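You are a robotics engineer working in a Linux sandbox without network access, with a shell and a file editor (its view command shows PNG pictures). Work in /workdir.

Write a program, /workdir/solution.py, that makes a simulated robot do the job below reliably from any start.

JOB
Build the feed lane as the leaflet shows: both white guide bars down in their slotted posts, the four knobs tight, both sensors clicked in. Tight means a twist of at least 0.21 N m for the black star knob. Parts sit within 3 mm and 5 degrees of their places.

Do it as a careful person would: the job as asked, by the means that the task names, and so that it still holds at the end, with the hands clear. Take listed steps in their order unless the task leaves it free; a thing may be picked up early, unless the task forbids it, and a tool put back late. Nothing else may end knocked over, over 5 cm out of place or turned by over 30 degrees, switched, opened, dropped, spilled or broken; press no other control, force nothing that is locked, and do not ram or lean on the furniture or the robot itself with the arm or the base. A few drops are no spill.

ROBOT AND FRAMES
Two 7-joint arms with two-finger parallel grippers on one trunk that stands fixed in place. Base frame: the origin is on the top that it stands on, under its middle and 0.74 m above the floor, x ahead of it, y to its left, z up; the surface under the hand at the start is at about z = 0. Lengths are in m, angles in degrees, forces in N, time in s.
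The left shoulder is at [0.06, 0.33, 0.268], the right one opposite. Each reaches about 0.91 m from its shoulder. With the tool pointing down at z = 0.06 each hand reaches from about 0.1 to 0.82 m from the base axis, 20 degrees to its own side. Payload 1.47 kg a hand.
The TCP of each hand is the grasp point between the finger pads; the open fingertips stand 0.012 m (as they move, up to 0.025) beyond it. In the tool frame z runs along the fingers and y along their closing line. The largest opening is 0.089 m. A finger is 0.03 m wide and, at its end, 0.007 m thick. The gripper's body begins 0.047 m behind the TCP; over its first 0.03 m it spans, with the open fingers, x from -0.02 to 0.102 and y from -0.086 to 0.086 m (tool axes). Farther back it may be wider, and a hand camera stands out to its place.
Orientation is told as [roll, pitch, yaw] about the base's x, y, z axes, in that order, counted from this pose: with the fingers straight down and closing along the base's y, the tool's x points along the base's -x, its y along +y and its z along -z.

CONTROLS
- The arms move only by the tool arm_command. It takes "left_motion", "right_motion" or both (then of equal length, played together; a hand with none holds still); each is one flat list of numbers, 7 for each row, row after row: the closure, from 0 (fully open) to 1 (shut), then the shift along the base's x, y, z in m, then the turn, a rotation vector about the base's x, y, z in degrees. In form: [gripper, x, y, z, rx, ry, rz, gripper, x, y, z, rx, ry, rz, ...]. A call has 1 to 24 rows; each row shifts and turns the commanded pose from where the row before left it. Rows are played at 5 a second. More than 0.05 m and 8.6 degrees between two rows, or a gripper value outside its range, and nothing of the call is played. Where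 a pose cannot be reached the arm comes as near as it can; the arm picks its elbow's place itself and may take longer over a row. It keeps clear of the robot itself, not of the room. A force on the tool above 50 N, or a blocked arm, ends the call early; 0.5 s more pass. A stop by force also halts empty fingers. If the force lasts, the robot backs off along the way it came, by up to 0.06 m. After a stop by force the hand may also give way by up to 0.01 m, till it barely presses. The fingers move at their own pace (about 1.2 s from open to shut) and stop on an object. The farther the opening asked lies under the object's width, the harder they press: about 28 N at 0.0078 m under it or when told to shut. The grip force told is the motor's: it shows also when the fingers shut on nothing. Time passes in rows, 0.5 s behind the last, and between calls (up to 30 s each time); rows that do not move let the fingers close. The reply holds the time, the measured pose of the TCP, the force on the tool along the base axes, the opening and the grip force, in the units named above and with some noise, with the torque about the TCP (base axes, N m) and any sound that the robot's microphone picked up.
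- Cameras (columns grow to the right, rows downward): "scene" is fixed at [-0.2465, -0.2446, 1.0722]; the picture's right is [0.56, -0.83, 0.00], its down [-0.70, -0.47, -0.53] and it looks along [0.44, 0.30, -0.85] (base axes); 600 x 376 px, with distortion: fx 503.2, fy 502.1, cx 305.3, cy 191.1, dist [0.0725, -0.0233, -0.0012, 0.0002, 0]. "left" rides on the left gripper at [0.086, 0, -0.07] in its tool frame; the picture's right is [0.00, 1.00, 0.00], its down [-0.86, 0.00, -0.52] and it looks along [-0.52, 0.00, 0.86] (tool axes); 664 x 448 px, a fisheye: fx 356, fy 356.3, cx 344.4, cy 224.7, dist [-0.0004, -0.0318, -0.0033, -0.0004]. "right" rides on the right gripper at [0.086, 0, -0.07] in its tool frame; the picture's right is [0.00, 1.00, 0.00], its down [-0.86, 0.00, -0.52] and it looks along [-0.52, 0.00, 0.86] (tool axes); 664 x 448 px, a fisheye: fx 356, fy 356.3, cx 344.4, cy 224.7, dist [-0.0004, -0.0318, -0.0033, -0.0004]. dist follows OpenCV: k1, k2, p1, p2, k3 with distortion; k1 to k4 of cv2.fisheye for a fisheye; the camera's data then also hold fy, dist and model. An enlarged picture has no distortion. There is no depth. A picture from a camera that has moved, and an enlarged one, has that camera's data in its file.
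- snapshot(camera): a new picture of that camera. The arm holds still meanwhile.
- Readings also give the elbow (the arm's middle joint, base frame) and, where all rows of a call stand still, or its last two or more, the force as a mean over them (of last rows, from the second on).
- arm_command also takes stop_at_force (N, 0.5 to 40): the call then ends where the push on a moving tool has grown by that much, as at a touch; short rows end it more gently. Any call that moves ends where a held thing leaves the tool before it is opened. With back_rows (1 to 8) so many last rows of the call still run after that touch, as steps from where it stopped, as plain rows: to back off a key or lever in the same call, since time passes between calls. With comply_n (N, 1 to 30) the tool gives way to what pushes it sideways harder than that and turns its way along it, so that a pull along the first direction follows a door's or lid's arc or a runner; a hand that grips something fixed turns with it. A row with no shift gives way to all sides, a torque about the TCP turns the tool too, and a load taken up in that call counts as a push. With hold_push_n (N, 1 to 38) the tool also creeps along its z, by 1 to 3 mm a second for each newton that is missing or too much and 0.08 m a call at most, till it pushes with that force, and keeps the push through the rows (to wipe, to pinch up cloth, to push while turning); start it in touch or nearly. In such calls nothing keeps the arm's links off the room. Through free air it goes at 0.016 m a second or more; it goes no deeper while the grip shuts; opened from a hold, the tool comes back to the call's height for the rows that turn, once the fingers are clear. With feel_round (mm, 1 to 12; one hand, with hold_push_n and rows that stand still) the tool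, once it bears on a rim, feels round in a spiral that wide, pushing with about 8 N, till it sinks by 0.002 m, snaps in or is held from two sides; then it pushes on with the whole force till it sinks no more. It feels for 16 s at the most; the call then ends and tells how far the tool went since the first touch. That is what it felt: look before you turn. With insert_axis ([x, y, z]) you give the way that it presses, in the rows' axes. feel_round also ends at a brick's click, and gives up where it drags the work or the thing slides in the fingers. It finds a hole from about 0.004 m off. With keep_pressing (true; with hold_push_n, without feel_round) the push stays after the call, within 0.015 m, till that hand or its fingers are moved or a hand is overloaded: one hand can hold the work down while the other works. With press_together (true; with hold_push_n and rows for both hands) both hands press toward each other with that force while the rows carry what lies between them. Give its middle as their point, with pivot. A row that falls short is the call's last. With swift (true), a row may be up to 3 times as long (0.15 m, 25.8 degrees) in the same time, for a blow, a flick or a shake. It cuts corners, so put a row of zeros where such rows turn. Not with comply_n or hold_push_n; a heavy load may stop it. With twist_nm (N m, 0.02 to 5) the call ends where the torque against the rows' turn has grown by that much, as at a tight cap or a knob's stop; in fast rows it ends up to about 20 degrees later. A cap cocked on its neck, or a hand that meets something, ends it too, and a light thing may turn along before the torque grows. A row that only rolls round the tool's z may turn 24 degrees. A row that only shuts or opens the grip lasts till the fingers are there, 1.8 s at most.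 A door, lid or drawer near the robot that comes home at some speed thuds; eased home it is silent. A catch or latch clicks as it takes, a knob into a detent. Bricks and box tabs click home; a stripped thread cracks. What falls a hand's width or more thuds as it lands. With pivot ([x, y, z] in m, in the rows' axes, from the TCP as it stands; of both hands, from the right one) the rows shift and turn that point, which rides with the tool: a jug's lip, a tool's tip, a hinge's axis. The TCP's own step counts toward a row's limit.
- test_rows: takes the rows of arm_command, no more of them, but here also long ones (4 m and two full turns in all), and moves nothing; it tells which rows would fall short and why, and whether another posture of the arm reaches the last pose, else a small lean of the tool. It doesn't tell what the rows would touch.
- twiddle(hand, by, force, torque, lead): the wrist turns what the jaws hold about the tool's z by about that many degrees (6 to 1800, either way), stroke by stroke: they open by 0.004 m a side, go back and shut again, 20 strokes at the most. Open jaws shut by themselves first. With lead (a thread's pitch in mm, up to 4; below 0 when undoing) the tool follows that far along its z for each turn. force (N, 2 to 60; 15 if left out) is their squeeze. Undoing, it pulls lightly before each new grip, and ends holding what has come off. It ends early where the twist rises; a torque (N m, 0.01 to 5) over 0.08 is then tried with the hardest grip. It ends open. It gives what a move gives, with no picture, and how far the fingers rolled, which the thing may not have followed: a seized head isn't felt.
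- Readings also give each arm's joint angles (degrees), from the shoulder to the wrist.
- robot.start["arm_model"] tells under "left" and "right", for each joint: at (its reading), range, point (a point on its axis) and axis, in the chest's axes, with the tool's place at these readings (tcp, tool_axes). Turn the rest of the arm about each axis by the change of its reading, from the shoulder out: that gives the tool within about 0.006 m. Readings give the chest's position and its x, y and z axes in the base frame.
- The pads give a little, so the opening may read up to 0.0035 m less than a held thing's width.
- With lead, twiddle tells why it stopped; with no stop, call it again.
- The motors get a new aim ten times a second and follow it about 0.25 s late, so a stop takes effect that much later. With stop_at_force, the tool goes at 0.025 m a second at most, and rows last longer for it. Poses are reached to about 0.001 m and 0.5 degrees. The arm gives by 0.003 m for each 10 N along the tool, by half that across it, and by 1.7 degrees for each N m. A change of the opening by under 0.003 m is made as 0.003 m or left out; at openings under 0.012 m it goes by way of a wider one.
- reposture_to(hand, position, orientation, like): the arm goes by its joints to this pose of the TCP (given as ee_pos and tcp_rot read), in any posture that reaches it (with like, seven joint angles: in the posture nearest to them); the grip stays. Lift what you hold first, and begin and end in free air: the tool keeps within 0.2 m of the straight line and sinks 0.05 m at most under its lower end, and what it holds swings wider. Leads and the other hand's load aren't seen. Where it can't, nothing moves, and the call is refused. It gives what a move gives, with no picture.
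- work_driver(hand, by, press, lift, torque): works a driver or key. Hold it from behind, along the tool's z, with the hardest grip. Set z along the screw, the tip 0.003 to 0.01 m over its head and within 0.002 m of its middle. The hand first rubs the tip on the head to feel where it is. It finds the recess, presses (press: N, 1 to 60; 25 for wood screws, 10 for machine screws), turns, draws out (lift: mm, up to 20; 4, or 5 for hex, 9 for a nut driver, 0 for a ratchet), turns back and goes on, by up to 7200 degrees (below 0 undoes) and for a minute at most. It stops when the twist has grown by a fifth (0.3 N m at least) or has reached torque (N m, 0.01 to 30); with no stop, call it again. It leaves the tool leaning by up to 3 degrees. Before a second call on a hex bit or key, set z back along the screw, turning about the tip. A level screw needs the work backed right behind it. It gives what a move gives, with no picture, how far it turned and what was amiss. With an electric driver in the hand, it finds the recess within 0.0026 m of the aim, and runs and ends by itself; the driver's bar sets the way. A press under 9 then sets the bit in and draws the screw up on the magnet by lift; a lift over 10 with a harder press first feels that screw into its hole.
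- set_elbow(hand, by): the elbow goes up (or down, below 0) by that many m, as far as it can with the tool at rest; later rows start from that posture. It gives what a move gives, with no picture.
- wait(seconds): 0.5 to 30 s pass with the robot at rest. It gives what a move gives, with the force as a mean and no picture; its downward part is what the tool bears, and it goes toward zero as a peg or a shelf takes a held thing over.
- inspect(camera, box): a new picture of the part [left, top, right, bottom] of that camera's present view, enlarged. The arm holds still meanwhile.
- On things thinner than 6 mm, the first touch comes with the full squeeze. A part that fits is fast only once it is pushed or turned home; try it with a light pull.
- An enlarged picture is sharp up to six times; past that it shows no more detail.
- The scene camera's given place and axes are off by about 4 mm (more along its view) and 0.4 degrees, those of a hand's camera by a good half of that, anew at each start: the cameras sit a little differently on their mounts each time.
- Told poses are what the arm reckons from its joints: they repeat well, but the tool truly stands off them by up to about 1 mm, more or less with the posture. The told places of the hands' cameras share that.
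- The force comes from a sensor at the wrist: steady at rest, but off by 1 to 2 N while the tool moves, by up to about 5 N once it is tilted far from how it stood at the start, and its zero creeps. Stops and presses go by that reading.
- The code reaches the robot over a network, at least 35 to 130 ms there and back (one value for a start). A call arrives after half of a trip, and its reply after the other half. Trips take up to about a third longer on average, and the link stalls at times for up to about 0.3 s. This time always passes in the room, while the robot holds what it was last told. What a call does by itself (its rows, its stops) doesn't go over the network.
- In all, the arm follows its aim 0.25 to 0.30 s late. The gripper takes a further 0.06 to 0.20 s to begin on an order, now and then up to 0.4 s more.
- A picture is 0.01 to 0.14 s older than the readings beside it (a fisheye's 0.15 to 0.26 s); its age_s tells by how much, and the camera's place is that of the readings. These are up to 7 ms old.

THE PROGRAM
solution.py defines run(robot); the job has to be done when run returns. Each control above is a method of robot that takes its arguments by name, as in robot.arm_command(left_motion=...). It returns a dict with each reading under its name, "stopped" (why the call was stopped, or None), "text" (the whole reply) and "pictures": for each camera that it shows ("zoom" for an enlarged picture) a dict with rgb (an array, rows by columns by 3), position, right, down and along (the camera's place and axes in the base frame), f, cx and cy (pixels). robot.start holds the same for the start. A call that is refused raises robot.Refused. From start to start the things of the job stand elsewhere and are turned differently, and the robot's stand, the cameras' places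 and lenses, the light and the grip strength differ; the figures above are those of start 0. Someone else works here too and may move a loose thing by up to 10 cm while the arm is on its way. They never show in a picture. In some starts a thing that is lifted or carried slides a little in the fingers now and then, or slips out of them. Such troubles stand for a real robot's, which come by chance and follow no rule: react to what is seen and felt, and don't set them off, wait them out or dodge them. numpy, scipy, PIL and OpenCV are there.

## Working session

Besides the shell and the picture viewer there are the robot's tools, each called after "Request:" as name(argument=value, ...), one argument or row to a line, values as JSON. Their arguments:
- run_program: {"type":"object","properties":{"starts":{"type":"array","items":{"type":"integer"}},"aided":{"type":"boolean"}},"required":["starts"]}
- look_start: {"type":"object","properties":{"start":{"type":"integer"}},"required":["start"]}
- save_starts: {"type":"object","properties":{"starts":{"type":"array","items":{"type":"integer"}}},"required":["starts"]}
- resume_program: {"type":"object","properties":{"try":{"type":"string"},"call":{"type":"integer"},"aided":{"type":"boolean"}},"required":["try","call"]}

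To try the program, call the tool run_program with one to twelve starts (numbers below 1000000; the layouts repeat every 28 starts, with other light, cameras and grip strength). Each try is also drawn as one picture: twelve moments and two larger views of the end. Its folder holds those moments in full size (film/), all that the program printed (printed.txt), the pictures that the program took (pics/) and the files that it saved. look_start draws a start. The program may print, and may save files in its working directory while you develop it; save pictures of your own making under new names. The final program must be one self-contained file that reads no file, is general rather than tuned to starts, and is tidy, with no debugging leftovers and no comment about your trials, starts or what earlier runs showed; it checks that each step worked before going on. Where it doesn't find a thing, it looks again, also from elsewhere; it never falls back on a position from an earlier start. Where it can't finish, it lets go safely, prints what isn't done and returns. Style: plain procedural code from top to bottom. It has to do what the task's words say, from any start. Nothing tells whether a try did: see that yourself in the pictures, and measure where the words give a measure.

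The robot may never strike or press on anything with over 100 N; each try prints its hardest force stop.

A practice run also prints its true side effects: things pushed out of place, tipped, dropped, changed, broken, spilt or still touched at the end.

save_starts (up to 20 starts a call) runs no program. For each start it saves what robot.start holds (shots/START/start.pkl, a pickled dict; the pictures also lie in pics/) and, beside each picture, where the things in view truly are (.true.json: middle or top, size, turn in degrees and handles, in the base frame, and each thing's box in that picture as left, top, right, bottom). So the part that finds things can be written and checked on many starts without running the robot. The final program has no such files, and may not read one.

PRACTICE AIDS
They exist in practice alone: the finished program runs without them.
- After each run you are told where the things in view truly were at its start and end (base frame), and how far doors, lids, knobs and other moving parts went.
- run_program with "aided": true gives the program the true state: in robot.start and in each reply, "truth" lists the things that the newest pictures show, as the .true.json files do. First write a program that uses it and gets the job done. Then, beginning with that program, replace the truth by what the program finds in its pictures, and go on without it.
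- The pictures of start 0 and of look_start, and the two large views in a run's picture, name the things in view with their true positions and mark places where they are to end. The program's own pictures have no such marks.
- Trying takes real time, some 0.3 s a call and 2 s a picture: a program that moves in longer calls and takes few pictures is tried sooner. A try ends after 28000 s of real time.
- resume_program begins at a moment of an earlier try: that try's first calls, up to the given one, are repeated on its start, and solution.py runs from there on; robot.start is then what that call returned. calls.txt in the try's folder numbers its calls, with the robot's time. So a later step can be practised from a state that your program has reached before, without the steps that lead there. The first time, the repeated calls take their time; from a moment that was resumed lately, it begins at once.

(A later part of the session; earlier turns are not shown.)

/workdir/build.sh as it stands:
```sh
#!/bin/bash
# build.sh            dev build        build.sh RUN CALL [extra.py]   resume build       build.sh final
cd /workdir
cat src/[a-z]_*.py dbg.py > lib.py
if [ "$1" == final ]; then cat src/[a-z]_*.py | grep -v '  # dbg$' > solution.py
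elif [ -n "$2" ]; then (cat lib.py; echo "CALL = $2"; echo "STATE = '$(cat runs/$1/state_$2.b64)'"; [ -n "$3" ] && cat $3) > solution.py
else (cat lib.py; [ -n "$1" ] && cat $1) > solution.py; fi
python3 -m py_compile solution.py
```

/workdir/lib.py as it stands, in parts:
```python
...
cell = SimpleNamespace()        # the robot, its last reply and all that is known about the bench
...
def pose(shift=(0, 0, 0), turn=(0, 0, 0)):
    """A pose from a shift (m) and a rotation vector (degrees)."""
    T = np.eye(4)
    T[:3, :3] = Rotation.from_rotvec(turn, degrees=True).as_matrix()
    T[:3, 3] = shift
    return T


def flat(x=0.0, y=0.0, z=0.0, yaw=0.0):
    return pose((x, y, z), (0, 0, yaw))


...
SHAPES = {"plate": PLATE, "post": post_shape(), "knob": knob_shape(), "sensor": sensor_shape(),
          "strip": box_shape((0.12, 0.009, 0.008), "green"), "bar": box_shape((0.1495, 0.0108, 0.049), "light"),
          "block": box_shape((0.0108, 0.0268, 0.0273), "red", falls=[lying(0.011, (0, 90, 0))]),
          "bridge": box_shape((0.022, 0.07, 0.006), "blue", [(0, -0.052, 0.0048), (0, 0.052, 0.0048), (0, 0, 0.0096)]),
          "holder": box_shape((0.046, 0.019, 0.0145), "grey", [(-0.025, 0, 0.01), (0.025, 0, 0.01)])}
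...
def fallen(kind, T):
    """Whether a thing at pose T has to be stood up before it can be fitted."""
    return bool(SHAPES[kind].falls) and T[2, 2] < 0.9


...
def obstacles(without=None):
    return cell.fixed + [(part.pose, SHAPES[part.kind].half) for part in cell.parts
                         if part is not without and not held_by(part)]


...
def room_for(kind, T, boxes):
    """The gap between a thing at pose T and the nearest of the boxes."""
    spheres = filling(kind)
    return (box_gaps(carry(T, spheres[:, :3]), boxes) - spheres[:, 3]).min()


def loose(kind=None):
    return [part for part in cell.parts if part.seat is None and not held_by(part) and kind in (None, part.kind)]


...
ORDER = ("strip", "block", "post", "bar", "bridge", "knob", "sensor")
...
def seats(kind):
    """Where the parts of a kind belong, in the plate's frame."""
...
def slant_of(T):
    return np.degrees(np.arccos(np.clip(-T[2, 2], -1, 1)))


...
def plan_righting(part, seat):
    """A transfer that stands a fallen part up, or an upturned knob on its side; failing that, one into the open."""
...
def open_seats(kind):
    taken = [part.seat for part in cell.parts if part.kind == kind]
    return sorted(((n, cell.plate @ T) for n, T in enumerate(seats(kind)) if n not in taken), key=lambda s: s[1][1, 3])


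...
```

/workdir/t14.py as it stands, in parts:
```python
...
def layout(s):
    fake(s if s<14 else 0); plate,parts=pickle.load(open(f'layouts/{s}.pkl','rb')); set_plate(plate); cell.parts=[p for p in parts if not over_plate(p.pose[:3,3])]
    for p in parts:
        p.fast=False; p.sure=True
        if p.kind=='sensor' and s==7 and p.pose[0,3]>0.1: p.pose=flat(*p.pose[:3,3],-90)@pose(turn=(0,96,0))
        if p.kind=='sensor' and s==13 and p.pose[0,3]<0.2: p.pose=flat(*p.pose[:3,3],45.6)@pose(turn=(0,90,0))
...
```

```bash
cd /workdir && cat src/i_work.py; cat dbg.py; cat e14.py
```

```text
# ------------------------------------------------------------------ picking up and setting down

def feel_toward(hand, T, push, step):
    """A straight move that ends at a touch; tells whether it did."""
    touched = bool(play(hand, rows_through(hand, [T], step, 2) + still(hand), stop_at_force=push))
    check_hold(hand)
    return touched


def press(hand, push, rows=(), **options):
    """Creeps straight down until the tool pushes that hard, and keeps the push through the rows."""
    stopped = play(hand, still(hand, 2) + list(rows), hold_push_n=push, insert_axis=[0, 0, -1], **options)
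    log("  pressed", push, options or "", (stopped or "")[:70], force(hand), extras())  # dbg
    check_hold(hand)


def slipped(hand):
    return bool(cell.held[hand]) and finger_gap(hand) < cell.held[hand].grasp.width - 0.006


def check_hold(hand):
    if slipped(hand):
        raise Trouble(f"the {cell.held[hand].kind} slipped out of the fingers")


def locate(part, pictures, slack):
    """Corrects a loose part's pose from close pictures; raises Trouble if it is not there any more."""
    spread = np.maximum(rest_spread(part.kind, part.pose, slack), (0, 0, 0.001, 0, 0, 0))
    if part.kind == "sensor":
        spread[3:5] = 3 if part.pose[2, 2] < 0.9 else 0.5
    if part.kind == "bar" and slack < 0.002:        # from close by its ends are out of sight
        spread[0] = 0.0001
    frame = flat(*part.pose[:3, 3], yaw_of(part.pose))
    fit = refit(SHAPES[part.kind], part.pose, pictures, known_things(part), spread, 40, frame)
    log("locate", part.kind, carry(inv(frame), fit.pose[:3, 3]) * 1000, turn_between(part.pose, fit.pose), fit.support, fit.shares[:2], fit.doubt[:3] * 1000)  # dbg
    keep(pictures, "locate", part.kind, fit.pose)  # dbg
    if fit.support < max(0.75 * BELIEF[part.kind][1], 0.2) or fit.shares[:2].min() < 0.12:
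        forget(part)
        raise Trouble(f"the {part.kind} is not where it was seen")
    part.pose = fit.pose


def look_again(hand, part):
    """Makes sure of a part, and of what lies round it, from where the hand hovers."""
    play(hand, still(hand))
    picture = snapshot(hand)
    try:
        locate(part, [picture], 0.003)
    finally:
        notice(picture)


def pick(part, route):
    hand, grasp = route.hand, route.move.grasp
    go_to(route)
    cell.closure[hand] = 1 - route.move.gap / FULL_GAP
    look_again(hand, part)
    move = pick_move(part, grasp, part.pose)
    if not move:
        raise Trouble(f"there is no room round the {part.kind}")
    start, out, tool, *lifts = move.poses[1:]
    cell.closure[hand] = 1 - move.gap / FULL_GAP
    glide(hand, start, raised(out, 0.025))
    locate(part, [enlargement(hand, corners_of(part.kind, part.pose))], 0.001)
    tool, back = part.pose @ grasp.tool, apart(out, tool)[0]
    glide(hand, backed(tool, back))
    if feel_toward(hand, tool, 5, 0.005):
        forget(part)
        raise Trouble(f"the fingers met something on the way to the {part.kind}")
    offset, idle = carry(inv(tcp(hand)), tool[:3, 3]), torque(hand)
    set_gap(hand, grasp.width - 0.01)
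    play(hand, still(hand, 2))
    log("grip", finger_gap(hand) * 1000, offset * 1000, force(hand))  # dbg
    if not -0.004 < finger_gap(hand) - grasp.width < 0.003:
        forget(part)
        raise Trouble(f"the fingers did not close on the {part.kind} as expected")
    if part.kind in ("strip", "block", "bridge"):       # long things may have been moved lengthwise in the meantime
        locate(part, [snapshot(hand)], 0.001)
    part.grip, part.grasp, cell.held[hand] = pose(offset * (1, 0, 1)) @ inv(grasp.tool), grasp, part
    shift = tcp(hand) @ inv(move.tool)
    glide(hand, shift @ lifts[0], step=0.005)
    if part.kind == "bar" and norm(torque(hand) - idle) > 0.2:
        glide(hand, shift @ move.tool, step=0.005)
        forget(part)
        raise Trouble("the bar was not taken by its middle")
    glide(hand, *(shift @ T for T in lifts[1:]), step=0.02)
    check_hold(hand)


def shove(part, route):
    """Pushes a part over the bench with the shut fingers, and looks where it went."""
    hand, (_, out, tool, end, *_) = route.hand, route.move.poses
    go_to(route)
    cell.setbacks.append(cell.trying)
    glide(hand, out)
    if not feel_toward(hand, tool, 5, 0.005):
        jammed = feel_toward(hand, end, 8, 0.004)
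        log("pushed", jammed, (tcp(hand)[:3, 3] - tool[:3, 3]) * 1000, force(hand))  # dbg
        glide(hand, nudged(tcp(hand), 0.004 * unit((tool - end)[:3, 3])))
    forget(part)
    rise(hand)
    survey([part.kind], everywhere=False)


def measure_grip(hand, pictures):
    """Corrects the pose of the held part in the fingers, where it may have slid or turned."""
    part = cell.held[hand]
    form, things, tool = SHAPES[part.kind], known_things(part), tcp(hand)
    lengthwise = 0.02 if part.kind == "bar" else 1      # the ends of a held bar are out of sight
    fits = [refit(form, tool @ part.grip, pictures, things, (lengthwise * slide, 0.0005, slide, 0.3, turn, 0.3), starts, tool)
            for slide, turn, starts in ((0.001, 1, 24), (0.005, 6, 100))]
    fit = fits[1] if fits[1].support > fits[0].support + 0.05 else fits[0]
    change = inv(tool) @ fit.pose @ inv(part.grip)
    log("in hand", change[:3, 3] * 1000, turn_between(np.eye(4), change), np.array([f.support for f in fits]), fit.shares[:3])  # dbg
    keep(pictures, "grip", part.kind, fit.pose)  # dbg
    part.grip = inv(tool) @ fit.pose
    return fit.support


def let_go(hand):
    part = cell.held[hand]
    part.pose = place_of(part)
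    set_gap(hand, part.grasp.width + 0.008)
    cell.held[hand] = None
    rise(hand)


def rise(hand):
    """Draws the hand up until it, and what it holds, is over everything on the bench."""
    step = 0.01 if cell.held[hand] else 0.03
    if cleared(tcp(hand), present_gripper(hand))[2, 3] > tcp(hand)[2, 3] + 0.015:
        glide(hand, raised(tcp(hand), 0.02) if cell.held[hand] else backed(tcp(hand), 0.04), step=0.01, slack=0.025)
        glide(hand, cleared(tcp(hand), present_gripper(hand)), step=step, slack=0.012)


def bring(hand, goals):
    """Carries the held part over one of the goals, and tells which."""
    part = cell.held[hand]
    moves = filter(None, (place_move(part, part.grasp, goal) for goal in goals))
    options = [(move.cost + strain(hand, move) + apart(tcp(hand), move.tool)[1] / 200, hand, (move,)) for move in moves]
    routes = easiest(options, 80)
    if not routes:
        raise Trouble(f"the {part.kind} cannot be brought to its place")
    go_to(routes[0])
    check_hold(hand)
    return routes[0].move.goal


def set_down(hand, goals):
    """Puts the held part on the bench at one of the goals."""
    part, goal = cell.held[hand], bring(hand, goals)
    measure_grip(hand, [snapshot(hand)])
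    glide(hand, raised(goal @ inv(part.grip), 0.04))
    measure_grip(hand, [snapshot(hand), enlargement(hand, corners_of(part.kind, place_of(part)))])
    tool = goal @ inv(part.grip)
    glide(hand, raised(tool, 0.01))
    feel_toward(hand, raised(tool, -0.015), 3, 0.002)
    log("set down", (tcp(hand)[:3, 3] - tool[:3, 3]) * 1000)  # dbg
    let_go(hand)
    part.pose = goal


# ------------------------------------------------------------------ fitting

# How far above its seat a part can first meet what it goes on or into.
ENTRY = {"strip": 0.005, "block": 0.005, "post": 0.134, "bar": 0.1, "bridge": 0.029, "knob": 0.009, "sensor": 0.024}
# How high a part may still seem to stand when it is down; the pockets are only 5 mm deep.
SEATED = {"strip": 0.0012, "block": 0.0022, "post": 0.0022, "bar": 0.006, "bridge": 0.004, "knob": 0.0035, "sensor": 0.004}
THREAD = 0.008      # how far a knob goes down as it is screwed on
TWIST, SWING = 0.35, 30     # N m to which a knob is tightened; degrees to each side of a stroke by hand


def measure_base(kind, pictures, near):
    """The shift that takes what a part goes on from where it is known to where these pictures show it."""
    form, T, things = PLATE, cell.plate, known_things()[1:]
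    if kind == "sensor":
        bridge = min((p for p in cell.parts if p.kind == "bridge"), key=lambda p: norm(p.pose[:3, 3] - near))
        form, T, things = SHAPES["bridge"], bridge.pose, known_things(bridge)
    fit = refit(form, T, pictures, things, (0.001, 0.001, 0.001, 0.1, 0.1, 0.2), 40, pose(near))
    shift = fit.pose @ inv(T)
    log("base", (carry(shift, near) - near) * 1000, turn_between(np.eye(4), shift), fit.support, fit.doubt[:3] * 1000)  # dbg
    keep(pictures, "plate", "bridge" if kind == "sensor" else "plate", fit.pose)  # dbg
    return shift if fit.support > 0.25 else np.eye(4)


def line_up(hand, goal):
    """Looks at the held part and at its place, and brings it just over the entry. Gives the tool's pose for the goal."""
    part = cell.held[hand]
    entry = ENTRY[part.kind]
    glide(hand, raised(goal @ inv(part.grip), entry + 0.025))
    mouth = carry(goal, (0, 0, entry - SHAPES[part.kind].half[2]))
    region = np.vstack([corners_of(part.kind, place_of(part)), mouth + 0.03 * BOX_CORNERS[:4] * (1, 1, 0)])
    pictures = [snapshot(hand), enlargement(hand, region)]
    measure_grip(hand, pictures)
    if part.kind != "bar":          # a held bar hides the plate
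        goal = measure_base(part.kind, pictures, mouth) @ goal
    tool = goal @ inv(part.grip)
    glide(hand, raised(tool, entry + 0.008), step=0.01)
    return tool


def height_over(hand, tool):
    return tcp(hand)[2, 3] - tool[2, 3]


def work_down(hand, goal):
    """Lowers the held part until it bears at the goal, feeling round wherever it catches."""
    kind = cell.held[hand].kind
    for _ in range(4):
        tool = line_up(hand, goal)
        if not feel_toward(hand, raised(tool, ENTRY[kind] - 0.02), 4, 0.002) and ENTRY[kind] > 0.016:
            feel_toward(hand, raised(tool, -0.01), 5, 0.004)
        log("sank", height_over(hand, tool) * 1000, force(hand))  # dbg
        before = np.inf
        while height_over(hand, tool) < before - 0.002:
            before = height_over(hand, tool)
            for push, options in ((5, {}), (10, {"feel_round": 4})):
                press(hand, push, **options)
                log("  at", (tcp(hand)[:3, 3] - tool[:3, 3]) * 1000)  # dbg
                if height_over(hand, tool) < SEATED[kind]:
                    return
        glide(hand, raised(tcp(hand), ENTRY[kind] + 0.012 - height_over(hand, tool)), step=0.008, slack=0.02)
    raise Trouble(f"the {kind} does not go in")


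def lower_bar(hand, goal):
    """Lowers a bar into both slots. An end that lands on its post twists the wrist; the bar is then moved away from it."""
    entry, stride, last = ENTRY["bar"], 0.002, 0
    for _ in range(7):
        tool = line_up(hand, goal)
        idle = torque(hand)
        glide(hand, raised(tool, entry - 0.004), step=0.002)
        lever = np.cross((0, 0, 1), torque(hand) - idle) @ goal[:3, 0]
        log("bar lever", lever, torque(hand) - idle, force(hand))  # dbg
        if abs(lever) < 0.13:
            for _ in range(7):
                feel_toward(hand, raised(tcp(hand), -0.008 - height_over(hand, tool)), 7, 0.004)
                log("sank", height_over(hand, tool) * 1000, force(hand), torque(hand) - idle)  # dbg
                if height_over(hand, tool) < SEATED["bar"]:
                    return
                glide(hand, nudged(tcp(hand), 0.001 * unit(force(hand) * (1, 1, 0))))
            break
        stride, last = stride / 2 if lever * last < 0 else stride, lever
        goal = goal @ pose((-stride * np.sign(lever), 0, 0))
        glide(hand, raised(tcp(hand), entry + 0.015 - height_over(hand, tool)), step=0.008)
    raise Trouble("the bar does not go in")


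def shows_colour(picture, kind, T):
    """Whether the top of a part at pose T has the part's colour, as far as the picture shows it."""
    form, eye = SHAPES[kind], picture.pose[:3, 3]
    marks = rectangle(-0.006, 0, 0.008, 0.01) if kind == "post" else CORNERS * np.maximum(0.4 * form.half, form.half - 0.008)[:2]
    pixels = to_top_view(eye, carry(T, np.c_[marks, np.full(4, form.half[2])]))[None]
    colours, free = colour_maps(picture)
    return not colours or (sample(np.float32(free & ~colours[form.colour]), pixels) > 0.5).sum() < 2


def check_seat(hand, part, goal):
    """Looks whether a part that was let go sits at the goal, and raises Trouble if not."""
    corners = corners_of(part.kind, goal)
    views = [[snapshot(hand), enlargement(hand, corners)]]
    if part.kind == "strip":        # its height shows only from the side
        aside = view_from_above(goal[:3, 3] + (0.13, 0, 0), 0.27) or view_from_above(goal[:3, 3] - (0.13, 0, 0), 0.27)
        views += [[aside, enlargement(aside.hand, corners)]] if aside else []
    for view in views:
        back = inv(measure_base(part.kind, view, goal[:3, 3]))
        for picture in view:
            picture.pose, picture.fingers = back @ picture.pose, [(form, back @ T) for form, T in picture.fingers]
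    pictures = sum(views, [])
    fit = refit(SHAPES[part.kind], goal, pictures, known_things(part), (0.001, 0.001, 0.003, 1, 1, 0.5), 60)
    shift, angle = fit.pose[:3, 3] - goal[:3, 3], apart(goal, fit.pose)[1]
    log("seat", part.kind, shift * 1000, turn_between(goal, fit.pose), fit.support, fit.doubt[:3] * 1000)  # dbg
    keep(pictures, "after", part.kind, fit.pose)  # dbg
    # An empty seat shares many edges with an angular part.
    if fit.support < 0.3 or not (SHAPES[part.kind].spins or all(shows_colour(view[0], part.kind, fit.pose) for view in views)):
        forget(part)
        raise Trouble(f"the {part.kind} is not on its seat")
    if part.kind == "strip":        # one end may ride on the pocket's rim
        shift[2] += SHAPES["strip"].half[0] * abs(fit.pose[2, 0])
    if norm(shift[:2]) > 0.003 or shift[2] > SEATED[part.kind] + 0.0008 or angle > 5:
        part.pose = fit.pose if part.seat is None else goal
        raise Trouble(f"the {part.kind} does not sit right")


def fit_in(hand, goals, seat):
    """Puts the held part on its seat. Knobs and sensors have yet to be made fast after that."""
    part, goal = cell.held[hand], bring(hand, goals)
    resting = raised(goal, THREAD) if part.kind == "knob" else goal
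    cell.heard = ""
    try:
        (lower_bar if part.kind == "bar" else work_down)(hand, resting)
    except Trouble:
        play(hand, still(hand, 4))
        if not slipped(hand):       # a part that slips out here may well drop into its seat
            raise
        log("slipped over the seat")  # dbg
    let_go(hand)
    check_seat(hand, part, resting)
    part.pose, part.seat, part.fast = goal, seat, part.kind != "knob" and (part.kind != "sensor" or "snap" in cell.heard)


def twiddle_down(hand):
    """Screws a knob down by rolling the wrist; tells whether it got tight."""
    top = tcp(hand)
    for _ in range(6):
        stopped = call("twiddle", hand=hand, by=1800, force=20, torque=TWIST, lead=1.25)
        cell.aim[hand] = tcp(hand)
        log("twiddle", stopped, height_over(hand, top) * 1000, joints(hand), extras())  # dbg
< truncated lines 311-340 >
...p)
    set_gap(hand, route.move.gap)
    glide(hand, raised(tcp(hand), -height_over(hand, route.move.poses[0])), step=0.01, slack=0.02)
    check_seat(hand, part, part.pose)
    if not tight:
        raise Trouble("the knob is not tight yet")
    part.fast = True


def click_in(part):
    """Presses on a sensor that sits in its bridge until it snaps in."""
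    route = plan_reach(part, SHAPES["sensor"].half[2], 0)
    hand, tool = route.hand, route.move.tool
    go_to(route)
    glide(hand, raised(tool, 0.012))
    feel_toward(hand, raised(tool, -0.004), 3, 0.002)
    log("touch", height_over(hand, tool) * 1000, force(hand), extras())  # dbg
    for push in (28, 37):
        if "snap" not in cell.heard:
            press(hand, push)
            log("  at", (tcp(hand)[:3, 3] - tool[:3, 3]) * 1000)  # dbg
    glide(hand, route.move.poses[0], step=0.01, slack=0.02)
    check_seat(hand, part, part.pose)
    if "snap" not in cell.heard:
        raise Trouble("the sensor did not click")
    part.fast = True


# ------------------------------------------------------------------ the job

def open_seats(kind):
    taken = [part.seat for part in cell.parts if part.kind == kind]
    return sorted(((n, cell.plate @ T) for n, T in enumerate(seats(kind)) if n not in taken), key=lambda s: s[1][1, 3])


def move_out(part, seat, most_cost=np.inf, keep_out=()):
    """Takes a part to a better place on the bench, and stands it up if it has fallen; tells whether there was a way."""
    toppled = fallen(part.kind, part.pose)
    plan = plan_righting(part, seat) if toppled else plan_relay(part, seat, keep_out)
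    if not plan or plan.cost > most_cost:
        return False
    log("relay", part.kind, plan.route.hand, part.pose[:3, 3], plan.goals[0][:3, 3], plan.goals[0][2, 2], slant_of(plan.route.move.tool), plan.cost)  # dbg
    pick(part, plan.route)
    set_down(plan.route.hand, plan.goals)
    if toppled:
        forget(part)
        survey([part.kind], everywhere=False)
    return True


def slide_out(part):
    route = plan_push(part)
    if route:
        log("push", part.kind, route.hand, part.pose[:3, 3], (route.move.poses[3] - route.move.tool)[:3, 3], route.move.tool[:3, 2], slant_of(route.move.tool), route.cost)  # dbg
        shove(part, route)
    return bool(route)


def near(kind, T, part, distance):
    return room_for(kind, T, [(part.pose, SHAPES[part.kind].half)]) < distance


def clear_round(kind, spots, within=0.06):
    """Moves away one of the other parts that crowd a part of this kind at these poses; tells whether it did."""
    boxes = [(T, SHAPES[kind].half + within) for T in spots]
    crowd = sorted(((room_for(p.kind, p.pose, boxes), p) for p in loose() if p.kind in ORDER and p.kind != kind), key=lambda c: c[0])
    return any(move_out(part, open_seats(part.kind)[0][1], keep_out=boxes)
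               for room, part in crowd if room < 0 and open_seats(part.kind))


def fit_next(kind):
    """Brings one more part of a kind to its seat, or nearer to it, or clears what is in its way."""
    for _ in range(2):
        survey([kind, *cell.lost], everywhere=not loose(kind))
    if not loose(kind):
        raise Impasse(f"no further {kind} is to be seen")
    parts, places = sorted(loose(kind), key=lambda part: part.pose[1, 3]), open_seats(kind)
    pairs = [(part, (seat, T)) for part, (seat, T) in list(zip(parts, places)) + list(product(parts, places))
             if not any(near(kind, T, p, 0.002) for p in loose() if p is not part)]
    for part, (seat, T) in pairs:
        plan = not fallen(kind, part.pose) and plan_fitting(part, part.pose, T)
        if plan and plan.route.cost > 4 and move_out(part, T, plan.cost - 3):
            return
        if plan:
            log("plan", kind, plan.route.hand, part.pose[:3, 3], seat, slant_of(plan.route.move.tool), plan.cost)  # dbg
            pick(part, plan.route)
            fit_in(plan.route.hand, plan.goals, seat)
            return
    if not (any(move_out(part, T) for part, (_, T) in pairs) or any(slide_out(part) for part in parts) or
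            clear_round(kind, [part.pose for part in parts] + [T for _, T in places]) or
            clear_round(kind, [part.pose for part in parts], 0.15)):
        cell.setbacks, cell.trying = [], None
        raise Trouble(f"no {kind} can be reached")


def clear_ahead(kind):
    """Moves away a later part that the growing lane would put out of reach; tells whether all is clear."""
    for part in loose():
        if part.sure and part.kind in ORDER[ORDER.index(kind) + 1:] and \
                room_for(part.kind, part.pose, cell.fixed[1:2]) < 0.15 and not at_its_turn(can_take, part, part.pose):
            log("ahead", part.kind, part.pose[:3, 3])  # dbg
            if move_out(part, open_seats(part.kind)[0][1]) or slide_out(part) or clear_round(part.kind, [part.pose]):
                return False
    return True


def recover(put_back):
    """After a trouble: brings both hands up, empty. What they hold goes to a free place, or back to where it was."""
    for hand in HANDS:
        part = cell.held[hand]
        play(hand, still(hand, 4))
        if slipped(hand):
            forget(part)
        if not cell.held[hand] and finger_gap(hand) > (1 - cell.closure[hand]) * FULL_GAP + 0.002:
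            set_gap(hand, finger_gap(hand) + 0.009)
        rise(hand)
        if cell.held[hand]:
            set_down(hand, ([] if put_back else free_poses(part, tcp(hand)[:3, 3])) or [part.pose])


def attempt(step, *arguments):
    """Runs a step and, if it goes wrong, says why and makes the hands free again."""
    for action, given in [(step, arguments)] + [(recover, [put_back]) for put_back in (False, False, True, False, True)]:
        cell.trying = None
        try:
            return action(*given)
        except Trouble as trouble:
            print(f"Trouble: {trouble}.")
            cell.setbacks += [cell.trying] if cell.trying else []
    raise Impasse("the hands could not be made free")


def setup(robot):
    cell.robot, cell.reply, cell.rng = robot, robot.start, np.random.default_rng(0)
    cell.parts, cell.lost, cell.lost_at, cell.setbacks, cell.trying, cell.heard = [], {}, None, [], None, ""
    cell.arms = {hand: build_arm(hand) for hand in HANDS}
    cell.mast = np.vstack([beads(*c) for c in MAST_CAPSULES])
    cell.closure = {hand: 0.0 for hand in HANDS}
    cell.held = {hand: None for hand in HANDS}
    cell.aim = {hand: tcp(hand) for hand in HANDS}
    cell.mount = {hand: np.eye(4) for hand in HANDS}
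    cell.camera_place = {hand: carry(inv(tcp(hand)), robot.start["pictures"][hand]["position"]) for hand in HANDS}
    cell.lens = {hand: read_picture(hand, robot.start["pictures"][hand]) for hand in HANDS}
    # Until the plate is found, the leaflet and the walls are taken to be as near as they can be.
    cell.fixed = [box((0.44, -2, 0), (0.7, 2, 0.3))]
    cell.bench = np.array([(-0.1, -0.9), (0.66, 0.9)])
    cell.wall_x, cell.wall_y = 0.66, min(-0.48, (present_spheres("right")[0] @ (0, 1, 0, -1)).min() - 0.02)


def still_to_do(kind):
    return COUNTS[kind] - sum(part.fast for part in cell.parts if part.kind == kind)


def build():
    for kind in ORDER:
        for _ in range(8 if kind in ("post", "bar") else 0):
            if attempt(clear_ahead, kind):
                break
        for _ in range(4 * COUNTS[kind] + 8):
            waiting = [part for part in cell.parts if part.seat is not None and not part.fast]
            checkpoint() if still_to_do(kind) else 0  # dbg
            if waiting:
                attempt(tighten if waiting[0].kind == "knob" else click_in, waiting[0])
            elif still_to_do(kind):
                attempt(fit_next, kind)
        if still_to_do(kind):
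            raise Impasse(f"not every {kind} could be fitted")


def stand_back():
    """Empties the hands and takes them up, clear of the lane."""
    for hand, side in zip(HANDS, (1, -1)):
        if cell.held[hand]:
            play(hand, rows_through(hand, [raised(tcp(hand), -tcp(hand)[2, 3])], 0.005, 2), stop_at_force=3)
            let_go(hand)
        rise(hand)
        aim_camera(hand, np.array([0.35, 0.35 * side, 0]), 0.5, yaws_near(present_yaw(hand)))


def run(robot):
    setup(robot)
    for steps in ((find_plate, calibrate, lambda: survey(COUNTS), build), (stand_back,)):
        try:
            for step in steps:
                step()
        except (Trouble, Impasse) as trouble:
            print(f"Stopped: {trouble}.")
    undone = [f"{still_to_do(kind)} of {COUNTS[kind]} {kind}s" for kind in ORDER if still_to_do(kind)]
    print("Not fitted: " + ", ".join(undone) + "." if undone else "The feed lane is built.")


# ---- dev harness
import pickle, zlib, base64, traceback
np.set_printoptions(precision=3, suppress=True, linewidth=200)
import builtins, time
DEV = SimpleNamespace(n=0, pics=[], t0=time.time(), keep=True, said=[], file=None, cap=1500)
def log(*a):
    if DEV.file is None: DEV.file = open('log.txt', 'w')
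    builtins.print(f"[{DEV.n} {cell.reply.get('clock', 0):.0f}s]", *[np.round(x, 2 if np.abs(x).max() > 1.5 else 3) if isinstance(x, (float, np.ndarray, np.floating)) else x for x in a], flush=True, file=DEV.file)
def dev_print(text):
    log(text); DEV.said.append(f'{DEV.n}:{text}')
def keep(pictures, tag, kind, T):
    if not DEV.keep: return
    out = []
    for p in pictures:
        q = SimpleNamespace(**vars(p)); q.rgb = cv2.imencode('.png', p.rgb.astype(np.uint8))[1]; q.slopes = q.colours = None; q.fingers = [F for _, F in p.fingers]; out.append(q)
    pickle.dump(dict(pics=out, tag=tag, kind=kind, T=T, parts=[dict(kind=p.kind, pose=place_of(p), seat=p.seat, held=held_by(p)) for p in cell.parts], plate=cell.plate), open(f'k_{DEV.n:04d}_{tag}.pkl', 'wb'))
def extras():
    r = cell.reply
    return {k[-28:]: v for k, v in r.items() if not k.startswith(('left_', 'right_', 'chest', 'head')) and 'allow' not in k and k not in ('clock', 'stopped', 'text', 'pictures', 'truth')} or ''
def checkpoint():
    st = {k: v for k, v in vars(cell).items() if k not in ('robot', 'reply', 'lens')}
    st['lens'] = {h: SimpleNamespace(**{**vars(l), 'rgb': np.zeros(l.rgb.shape[:2], np.uint8), 'fingers': [], 'slopes': None, 'colours': None}) for h, l in cell.lens.items()}
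    open(f'state_{DEV.n}.b64', 'wb').write(base64.b64encode(zlib.compress(pickle.dumps(st))))
    log('checkpoint')
class Counted:
    def __init__(self, robot): self.r = robot; self.start = robot.start; self.Refused = robot.Refused
    def __getattr__(self, name):
        f = getattr(self.r, name)
        def g(**k):
            DEV.n += 1
            if DEV.n > DEV.cap: raise SystemError('cap')
            r = f(**k)
            if r.get('stopped') and not {'stop_at_force', 'feel_round', 'torque'} & set(k): log(f'   <{name} stopped: {r["stopped"]}>')
            if name != 'twiddle' and r.get('heard'): log('   <heard', r['heard'], '>')
            DEV.pics.append((DEV.n, name, k, {a: b for a, b in r.items() if a not in ('pictures', 'truth', 'text')}))
            return r
        return g
real_run = run
def run(robot):
    robot = Counted(robot); globals()['print'] = dev_print
    try:
        if 'STATE' in globals():
            vars(cell).update(pickle.loads(zlib.decompress(base64.b64decode(STATE)))); cell.robot, cell.reply, DEV.n = robot, robot.start, CALL; vars(cell).setdefault('lost_at', None); vars(cell).setdefault('lost', {}); vars(cell).setdefault('heard', ''); vars(cell).setdefault('camera_place', {h: np.array([.086, 0, -.07]) for h in HANDS}); cell.arms = {h: build_arm2(h) for h in HANDS}
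            resumed()
        else:
            real_run(robot)
    except Exception:
        log(traceback.format_exc(limit=-6)); DEV.said.append(traceback.format_exc(limit=-2)[-400:])
    log('end', round(time.time() - DEV.t0), 's real', round(time.process_time()), 's cpu')
    pickle.dump(DEV.pics, open('calls.pkl', 'wb'))
    builtins.print(len(DEV.said), 'said;', DEV.n, 'calls;', ' | '.join(t[:70] for t in DEV.said[:-1])[:300], DEV.said[-1:])
def resumed():
    build()

def build_arm2(hand):
    arm = cell.arms[hand]; mirror = np.array([1, -np.sign(arm.points[0][1]), 1])
    groups = [(link, beads(arm.points[0] + mirror * a, arm.points[0] + mirror * b, r)) for link, a, b, r in ARM_CAPSULES]
    arm.spheres, arm.links = np.vstack([s for _, s in groups]), np.concatenate([[link] * len(s) for link, s in groups])
    return arm
def truth_all():
    return cell.robot.snapshot(camera='scene').get('truth', [])
NAMES = dict(knob='knob', post='post', block='block', bridge='bridge', strip='strip')
def drop_one(part, k):
    opt = next(reachable_picks(part, part.pose), None)
    if not opt: log('no pick', part.kind); return
    hand = opt[1]; pick(part, route_of(hand, opt[2]))
    glide(hand, raised(tcp(hand), -cell.rng.uniform(0.02, 0.07)))
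    if k % 2:
        a = cell.rng.uniform(0, 6.28); T = nudged(tcp(hand), turn=(25 * np.cos(a), 25 * np.sin(a), 0))
        play(hand, rows_through(hand, [T], 0.03, 8))
    where = place_of(part)[:3, 3] * (1, 1, 0)
    set_gap(hand, 0.08); forget(part); cell.lost_at = None; play(hand, still(hand, 6)); rise(hand)
    pic = view_from_above(where, 0.42)
    if not pic: return
    tr = cell.robot.snapshot(camera=pic.hand).get('truth', [])
    tr = tr['things'] if isinstance(tr, dict) else tr
    known = [p.pose[:3, 3] for p in cell.parts if p.kind == part.kind]
    new = [t for t in tr if NAMES[part.kind] in t['name'] and all(norm(np.array(t['centre']) - c) > 0.012 for c in known)]
    if not new: log('DROP not in view', part.kind, where); keep([pic], 'drop', part.kind, pose(where)); return
    t = min(new, key=lambda t: norm(t['centre'] - where)); c = np.array(t['centre'])
    log('DROP', part.kind, where[:2], c, t['yaw'], t['tilt'], t['size'], t['foot_top_z'])
    pics = [pic]
    p2 = view_from_above(c, 0.3)
    if p2: pics += [p2, enlargement(p2.hand, c + (0.05 if part.kind == 'knob' else 0.075) * BOX_CORNERS[:4] * (1, 1, 0))]
    keep(pics, 'drop', part.kind, pose(c))
    DEV.truths.append((DEV.n, part.kind, t))
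    big = np.max(SHAPES[part.kind].half); top = t['foot_top_z'][1]
    cell.fixed.append(box((c[0] - big, c[1] - big, 0), (c[0] + big, c[1] + big, top)))
    cell.parts.append(SimpleNamespace(kind=part.kind, pose=flat(*c), seat=9, fast=True, sure=True))
def real_run(robot):
    DEV.truths = []
    setup(robot); find_plate(); calibrate(); survey(COUNTS); checkpoint()
    for _ in range(10):
        if still_to_do('strip'): attempt(fit_next, 'strip')
    for _ in range(6):
        if attempt(clear_ahead, 'post'): break
    checkpoint()
    try:
        for k, kind in enumerate(['knob', 'post', 'knob', 'knob', 'block', 'post', 'post', 'knob']):
            ps = [p for p in loose(kind)]
            if ps: attempt(drop_one, max(ps, key=lambda p: p.pose[0, 3]), k)
    finally:
        pickle.dump(DEV.truths, open('truths.pkl', 'wb'))
```

```bash
cd /workdir && sed -n 303,345p src/i_work.py; cat rs.py; cat t14.py; cat t48.py; cat ed.py; cat pl.sh
```

```text
def twiddle_down(hand):
    """Screws a knob down by rolling the wrist; tells whether it got tight."""
    top = tcp(hand)
    for _ in range(6):
        stopped = call("twiddle", hand=hand, by=1800, force=20, torque=TWIST, lead=1.25)
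        cell.aim[hand] = tcp(hand)
        log("twiddle", stopped, height_over(hand, top) * 1000, joints(hand), extras())  # dbg
        if stopped or height_over(hand, top) < -THREAD - 0.003:
            break
    return "twist" in (stopped or "")


def swing_down(hand, gap):
    """Screws a knob down by swinging the hand, which may be tilted, round it; tells whether it got tight."""
    def rows(opening, angle=0, count=1):
        return [[1 - opening / FULL_GAP, 0, 0, 0, 0, 0, angle / count]] * count

    for stroke in range(45):
        stopped = play(hand, rows(gap) + rows(gap, 2 * SWING if stroke else SWING, 8) + rows(gap) + rows(0.015)) or \
            play(hand, rows(0.015, -2 * SWING, 12), twist_nm=TWIST)
        if stopped:
            log("stroke", stroke, stopped[:80], finger_gap(hand) * 1000, torque(hand), force(hand))  # dbg
            return "torque grew" in stopped
    return False


def tighten(part):
    """Turns a knob that sits on its stud until it is down on the bridge and tight."""
    route = plan_reach(part, -0.008, 0.042, (0, 15, -15, 25, -25), SWING)
    hand, tool = route.hand, route.move.tool
    log("reach", hand, slant_of(tool), route.cost, route.way[-1])  # dbg
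    go_to(route)
    set_gap(hand, route.move.gap)
    upright = slant_of(tool) < 5
    if feel_toward(hand, raised(tool, 0.01 * upright), 5, 0.005):
        raise Trouble("the fingers met something on the way to the knob")
    tight = upright and twiddle_down(hand) or swing_down(hand, route.move.gap)
    set_gap(hand, route.move.gap)
    glide(hand, raised(tcp(hand), -height_over(hand, route.move.poses[0])), step=0.01, slack=0.02)
    check_seat(hand, part, part.pose)
    if not tight:
        raise Trouble("the knob is not tight yet")
from kv import *
import zlib,base64,re
def restore(run,n,hold=None):
    s=int(run.split('start')[1]); fake(s%28 if s%28<14 else 0)
    cs=sorted(int(re.findall(r'state_(\d+)',f)[0]) for f in glob.glob(f'runs/{run}/state_*.b64')); c=max(x for x in cs if x<=n)
    st=pickle.loads(zlib.decompress(base64.b64decode(open(f'runs/{run}/state_{c}.b64').read()))); lens=cell.lens; vars(cell).update(st)
    cell.arms={h:build_arm2(h) for h in HANDS}
    C={c[0]:c for c in pickle.load(open(f'runs/{run}/calls.pkl','rb'))}
    while 'left_ee_pos' not in C[n][3]: n-=1
    cell.reply=C[n][3]; cell.aim={h:tcp(h) for h in HANDS}
    if hold:
        h,kind=hold; p=min(loose(kind),key=lambda p:norm(p.pose[:2,3]-tcp(h)[:2,3])); cell.held[h]=p
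        p.grasp=min(seat_grasps(kind),key=lambda g:apart(p.pose@g.tool,tcp(h))[1]); p.grip=inv(p.grasp.tool)
    return C
# offline: plan the whole job on a saved layout
from devp import *
import sys
def layout(s):
    fake(s if s<14 else 0); plate,parts=pickle.load(open(f'layouts/{s}.pkl','rb')); set_plate(plate); cell.parts=[p for p in parts if not over_plate(p.pose[:3,3])]
    for p in parts:
        p.fast=False; p.sure=True
        if p.kind=='sensor' and s==7 and p.pose[0,3]>0.1: p.pose=flat(*p.pose[:3,3],-90)@pose(turn=(0,96,0))
        if p.kind=='sensor' and s==13 and p.pose[0,3]<0.2: p.pose=flat(*p.pose[:3,3],45.6)@pose(turn=(0,90,0))
def job(s):
    layout(s); print(s,end=' ')
    def pk(part,route): cell.cur=part; cell.sl=f"{round(slant_of(route.move.tool)) or ''}"+(f'*{route.cost:.0f}' if route.cost>2 else '')
    def fi(hand,goals,seat):
        cell.cur.pose=goals[0]; cell.cur.seat=seat; print(f'{cell.cur.kind[:2]}{hand[0].upper()}{cell.sl or ""}',end='')
        if cell.cur.kind in('knob','sensor'):
            r=plan_reach(cell.cur,*((-0.008, 0.042, (0, 15, -15, 25, -25), SWING) if cell.cur.kind=='knob' else (0.027,0))); print(f'+{r.hand[0]}'+(f'*{r.cost:.0f}' if r.cost>2 else ''),end='')
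    def sd(hand,goals): cell.cur.pose=goals[0]; print(f'({cell.cur.kind[:2]}{hand[0].upper()}{cell.sl or ""}>{goals[0][0,3]:.2f},{goals[0][1,3]:.2f}{"U" if cell.cur.kind=="sensor" and goals[0][2,2]>.9 else ""})',end='')
    def dg(part,r): sh=(r.move.poses[3]-r.move.tool)[:3,3]; part.pose=nudged(part.pose,sh-.004*unit(sh)); print(f'<push {part.kind[:2]}{r.hand[0].upper()}{slant_of(r.move.tool):.0f}*{r.cost:.0f} {sh[:2]} tipz {carry(r.move.tool,(0,0,tip_reach(0)))[2]:.3f} z {r.move.tool[:3,2].round(2)} xdot {abs(r.move.tool[:3,0]@unit(sh)):.1f}>',end='')
    lib.pick,lib.fit_in,lib.set_down,lib.shove,lib.survey,lib.log=pk,fi,sd,dg,lambda *k,**o:None,lambda *a:print('AHEAD',a[1],end=' ') if a[0]=='ahead' else None
    for kind in ORDER:
        t0=time.time()
        if kind in ('post','bar'): any(clear_ahead(kind) for _ in range(8)); print(f'[{time.time()-t0:.0f}]' if time.time()-t0>4 else '',end='')
        for _ in range(8):
            if not loose(kind) or not open_seats(kind): break
            t0=time.time()
            try: fit_next(kind)
            except Trouble as e: print('!!',e,[p.pose[:3,3] for p in loose(kind)],end=' '); break
            finally: print(f'[{time.time()-t0:.0f}]' if time.time()-t0>4 else '',end=' ',flush=True)
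    print()
if __name__=='__main__':
    for s in map(int,sys.argv[1:]): job(s)
from t46 import *
fake(0); lib.log=lambda *a:None
for run,n,kind,t,k in drops(sys.argv[1:]):
    set_plate(k['plate']); out=[]
    for i,(p,c) in enumerate(((0,None),(1,2))):
        if p>=len(k['pics']): continue
        cell.parts=[SimpleNamespace(kind=q['kind'],pose=q['pose'],seat=q['seat'],sure=True,fast=False) for q in k['parts']]
        cell.lost={kind:pose(t['centre'])}; t0=time.time()
        fits=list(candidates(k['pics'][p],kind,k['pics'][c] if c else None))
        out.append('; '.join(f"d={np.round(1000*(f.pose[:3,3]-t['centre'])).astype(int)} tilt {np.degrees(np.arccos(f.pose[2,2])):.0f} x{f.pose[2,0]:.0f} sc {f.score:.2f} su {f.support:.2f}" for f in fits)+f' [{time.time()-t0:.0f}s]')
    print(run[9:],n,t['tilt'],t['centre'][2],*out,sep=' | ',flush=True)
import re
def sub(path, old, new):
    path='/workdir/src/'+path+'.py'; s=open(path).read(); assert s.count(old)==1, (path, old[:60], s.count(old)); open(path,'w').write(s.replace(old,new))
def swap(path, name, new):
    path='/workdir/src/'+path+'.py'; s=open(path).read(); m=re.search(r'^def '+name+r'\([^\n]*\n(?:(?:[ \t][^\n]*)?\n)*', s, re.M); assert m,(path,name)
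    tail='\n\n' if m.end()<len(s) else ''
    open(path,'w').write(s[:m.start()]+(new.strip('\n')+'\n'+tail if new else '')+s[m.end():])
#!/bin/bash
f=runs/$1/log.txt; [ -f $f ] || f=runs/$1/printed.txt
grep -v -E '^(left|right)_|^le?$|^chest|checkpoint' $f | sed -E 's/np.float64//g; s/clock: [0-9.]*//; s/; the commanded pose is now the measured one//g; s/\(\{"(left|right) joints.*//; s/  */ /g; s/\[ /[/g; s/ \]/]/g; s/([0-9])\. /\1 /g; s/([ [-])0\./\1./g; s/it sank and bears again, or is held from two sides/held/' | cut -c1-${W:-170}
```

```bash
cd /workdir && ./build.sh && cat > t49.py <<'EOF'
# offline: righting plans for fallen parts
from t14 import *
def stage(kind):
    earlier=ORDER[:ORDER.index(kind)]
    cell.parts=[p for p in cell.parts if p.kind not in earlier]+[SimpleNamespace(kind=k,pose=cell.plate@T,seat=n,sure=True,fast=True) for k in earlier for n,T in enumerate(seats(k))]
def trial(s,kind,fi,rng):
    layout(s); stage(kind); lib.log=lambda *a:None
    part=loose(kind)[rng.integers(len(loose(kind)))]
    for _ in range(100):
        T=flat(*(part.pose[:2,3]+rng.normal(size=2)*0.04),0,rng.uniform(0,360))@SHAPES[kind].falls[fi]
        if room_for(kind,T,obstacles(part))>0.003 and T[0,3]>0.12: break
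    part.pose=T; out=f'{s} {kind} f{fi} {T[:2,3].round(2)}'
    for step in range(3):
        if not fallen(kind,part.pose): break
        t0=time.time(); plan=plan_righting(part,open_seats(kind)[0][1])
        if not plan: out+=f' | NONE [{time.time()-t0:.0f}s]'; break
        g=plan.goals[0]; tool=g@plan.route.move.grasp.tool
        out+=f' | {plan.route.hand[0]} slant {slant_of(plan.route.move.tool):.0f}>{slant_of(tool):.0f} up {g[2,2]:.1f} to {g[:2,3].round(2)} cost {plan.cost:.1f} [{time.time()-t0:.0f}s]'
        part.pose=g
    print(out,flush=True)
rng=np.random.default_rng(int(sys.argv[1]))
for s in map(int,sys.argv[2:]):
    for kind,fi in (('knob',0),('knob',1),('knob',2),('post',0),('post',1),('post',2),('block',0)): trial(s,kind,fi,rng)
EOF
export OMP_NUM_THREADS=1; (timeout 550 python3 t49.py 1 0 3 5 > o1.txt 2>&1 &  timeout 550 python3 t49.py 2 8 11 14 > o2.txt 2>&1; wait); cat o1.txt o2.txt
```

```text
0 knob f0 [0.25 0.61] | l slant 30>60 up 1.0 to [ 0.34 -0.07] cost 3.6 [4s]
0 knob f1 [0.13 0.05] | NONE [0s]
0 knob f2 [0.23 0.61] | l slant 45>45 up 0.0 to [ 0.34 -0.07] cost 0.7 [4s] | r slant 45>45 up 1.0 to [ 0.34 -0.07] cost 0.8 [4s]
0 post f0 [0.42 0.5 ] | l slant 30>60 up 1.0 to [0.39 0.11] cost 1.4 [2s]
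0 post f1 [0.13 0.49] | l slant 45>45 up -1.0 to [0.39 0.11] cost 0.5 [5s] | r slant 45>45 up 0.0 to [0.39 0.11] cost 0.7 [8s] | l slant 45>45 up 1.0 to [0.39 0.11] cost 0.0 [6s]
0 post f2 [0.36 0.52] | l slant 30>60 up 1.0 to [0.39 0.11] cost 1.3 [6s]
0 block f0 [0.28 0.57] | l slant 45>45 up -1.0 to [0.39 0.11] cost 1.0 [3s] | r slant 30>60 up 0.0 to [0.39 0.11] cost 1.2 [4s] | r slant 45>45 up -1.0 to [0.39 0.11] cost 1.1 [5s]
3 knob f0 [ 0.13 -0.24] | r slant 60>30 up 1.0 to [ 0.39 -0.09] cost 4.4 [5s]
3 knob f1 [ 0.3  -0.14] | r slant 45>20 up 1.0 to [ 0.3  -0.09] cost 0.2 [4s]
3 knob f2 [0.25 0.64] | l slant 30>60 up 0.0 to [ 0.39 -0.09] cost 1.2 [7s] | r slant 15>15 up -0.0 to [ 0.39 -0.09] cost 0.3 [6s] | r slant 45>45 up 1.0 to [ 0.39 -0.09] cost 0.4 [5s]
3 post f0 [ 0.13 -0.1 ] | l slant 0>0 up -0.0 to [0.39 0.15] cost 0.9 [11s] | l slant 45>45 up 1.0 to [0.39 0.15] cost 0.1 [5s]
3 post f1 [0.16 0.09] | NONE [0s]
3 post f2 [0.13 0.2 ] | NONE [0s]
3 block f0 [0.17 0.51] | l slant 45>45 up -1.0 to [ 0.45 -0.24] cost 0.4 [3s] | l slant 60>30 up 0.0 to [ 0.45 -0.24] cost 0.5 [5s] | r slant 30>60 up 1.0 to [ 0.45 -0.24] cost 2.1 [4s]
5 knob f0 [0.51 0.28] | l slant 30>60 up 1.0 to [ 0.45 -0.1 ] cost 1.7 [4s]
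5 knob f1 [ 0.51 -0.45] | r slant 15>50 up 1.0 to [ 0.45 -0.1 ] cost 0.4 [4s]
5 knob f2 [0.36 0.16] | l slant 30>60 up 0.0 to [ 0.45 -0.1 ] cost 1.8 [9s] | r slant 45>45 up 1.0 to [ 0.45 -0.1 ] cost 0.3 [4s]
5 post f0 [0.45 0.04] | NONE [0s]
5 post f1 [0.2  0.18] | l slant 30>60 up 1.0 to [ 0.45 -0.1 ] cost 1.3 [4s]
5 post f2 [ 0.47 -0.7 ] | r slant 45>45 up 1.0 to [ 0.45 -0.1 ] cost 0.3 [5s]
5 block f0 [ 0.14 -0.18] | l slant 0>0 up 0.0 to [ 0.45 -0.1 ] cost 0.7 [9s] | l slant 45>45 up 1.0 to [ 0.45 -0.1 ] cost 1.5 [6s]
8 knob f0 [ 0.12 -0.33] | NONE [0s]
8 knob f1 [0.55 0.15] | l slant 30>35 up 1.0 to [ 0.45 -0.13] cost 1.3 [7s]
8 knob f2 [ 0.13 -0.43] | r slant 45>45 up 0.0 to [ 0.45 -0.13] cost 0.4 [5s] | r slant 45>45 up 1.0 to [ 0.45 -0.13] cost 0.3 [3s]
8 post f0 [ 0.3  -0.64] | r slant 45>45 up 1.0 to [ 0.45 -0.13] cost 0.0 [5s]
8 post f1 [0.42 0.22] | l slant 30>60 up 1.0 to [ 0.45 -0.13] cost 0.6 [7s]
8 post f2 [0.17 0.11] | r slant 30>60 up 1.0 to [ 0.45 -0.13] cost 2.8 [4s]
8 block f0 [0.49 0.22] | l slant 30>60 up -1.0 to [ 0.45 -0.13] cost 1.2 [4s] | r slant 30>60 up 0.0 to [ 0.45 -0.13] cost 1.1 [5s] | r slant 45>45 up -1.0 to [ 0.45 -0.13] cost 2.0 [6s]
11 knob f0 [ 0.37 -0.58] | r slant 30>60 up 1.0 to [ 0.45 -0.1 ] cost 0.5 [3s]
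11 knob f1 [ 0.38 -0.61] | r slant 45>20 up 1.0 to [ 0.45 -0.1 ] cost 1.7 [6s]
11 knob f2 [0.47 0.16] | r slant 45>45 up 0.0 to [ 0.45 -0.1 ] cost 1.1 [6s] | r slant 45>45 up 1.0 to [ 0.45 -0.1 ] cost 0.3 [3s]
11 post f0 [0.14 0.18] | r slant 30>60 up 1.0 to [ 0.45 -0.1 ] cost 0.6 [5s]
11 post f1 [ 0.16 -0.49] | r slant 15>15 up 0.0 to [ 0.45 -0.1 ] cost 10.6 [2s] | l slant 45>45 up 1.0 to [ 0.45 -0.1 ] cost 0.7 [4s]
11 post f2 [ 0.23 -0.52] | r slant 30>60 up 1.0 to [ 0.45 -0.1 ] cost 0.5 [4s]
11 block f0 [0.56 0.13] | l slant 0>0 up 0.0 to [ 0.45 -0.1 ] cost 0.8 [9s] | l slant 45>45 up -1.0 to [ 0.45 -0.1 ] cost 0.4 [6s] | l slant 60>30 up 0.0 to [ 0.45 -0.1 ] cost 0.7 [6s]
14 knob f0 [0.12 0.02] | r slant 15>15 up -0.0 to [ 0.45 -0.14] cost 5.1 [15s] | r slant 0>0 up -0.0 to [ 0.45 -0.14] cost 0.0 [7s] | r slant 0>0 up -0.0 to [ 0.45 -0.14] cost 0.0 [7s]
14 knob f1 [ 0.36 -0.72] | r slant 15>50 up 1.0 to [ 0.45 -0.14] cost 0.4 [4s]
14 knob f2 [ 0.46 -0.74] | r slant 30>60 up 0.0 to [ 0.45 -0.14] cost 0.0 [6s] | r slant 45>45 up 1.0 to [ 0.45 -0.14] cost 0.0 [3s]
14 post f0 [ 0.4  -0.57] | r slant 60>30 up 1.0 to [ 0.45 -0.14] cost 0.9 [3s]
14 post f1 [ 0.48 -0.64] | r slant 30>60 up 1.0 to [ 0.45 -0.14] cost 0.7 [1s]
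14 post f2 [ 0.13 -0.47] | r slant 30>60 up -1.0 to [ 0.45 -0.14] cost 2.6 [1s] | l slant 45>45 up 0.0 to [ 0.45 -0.14] cost 0.4 [6s] | r slant 30>60 up 1.0 to [ 0.45 -0.14] cost 1.5 [1s]
14 block f0 [ 0.15 -0.31] | NONE [0s]
```

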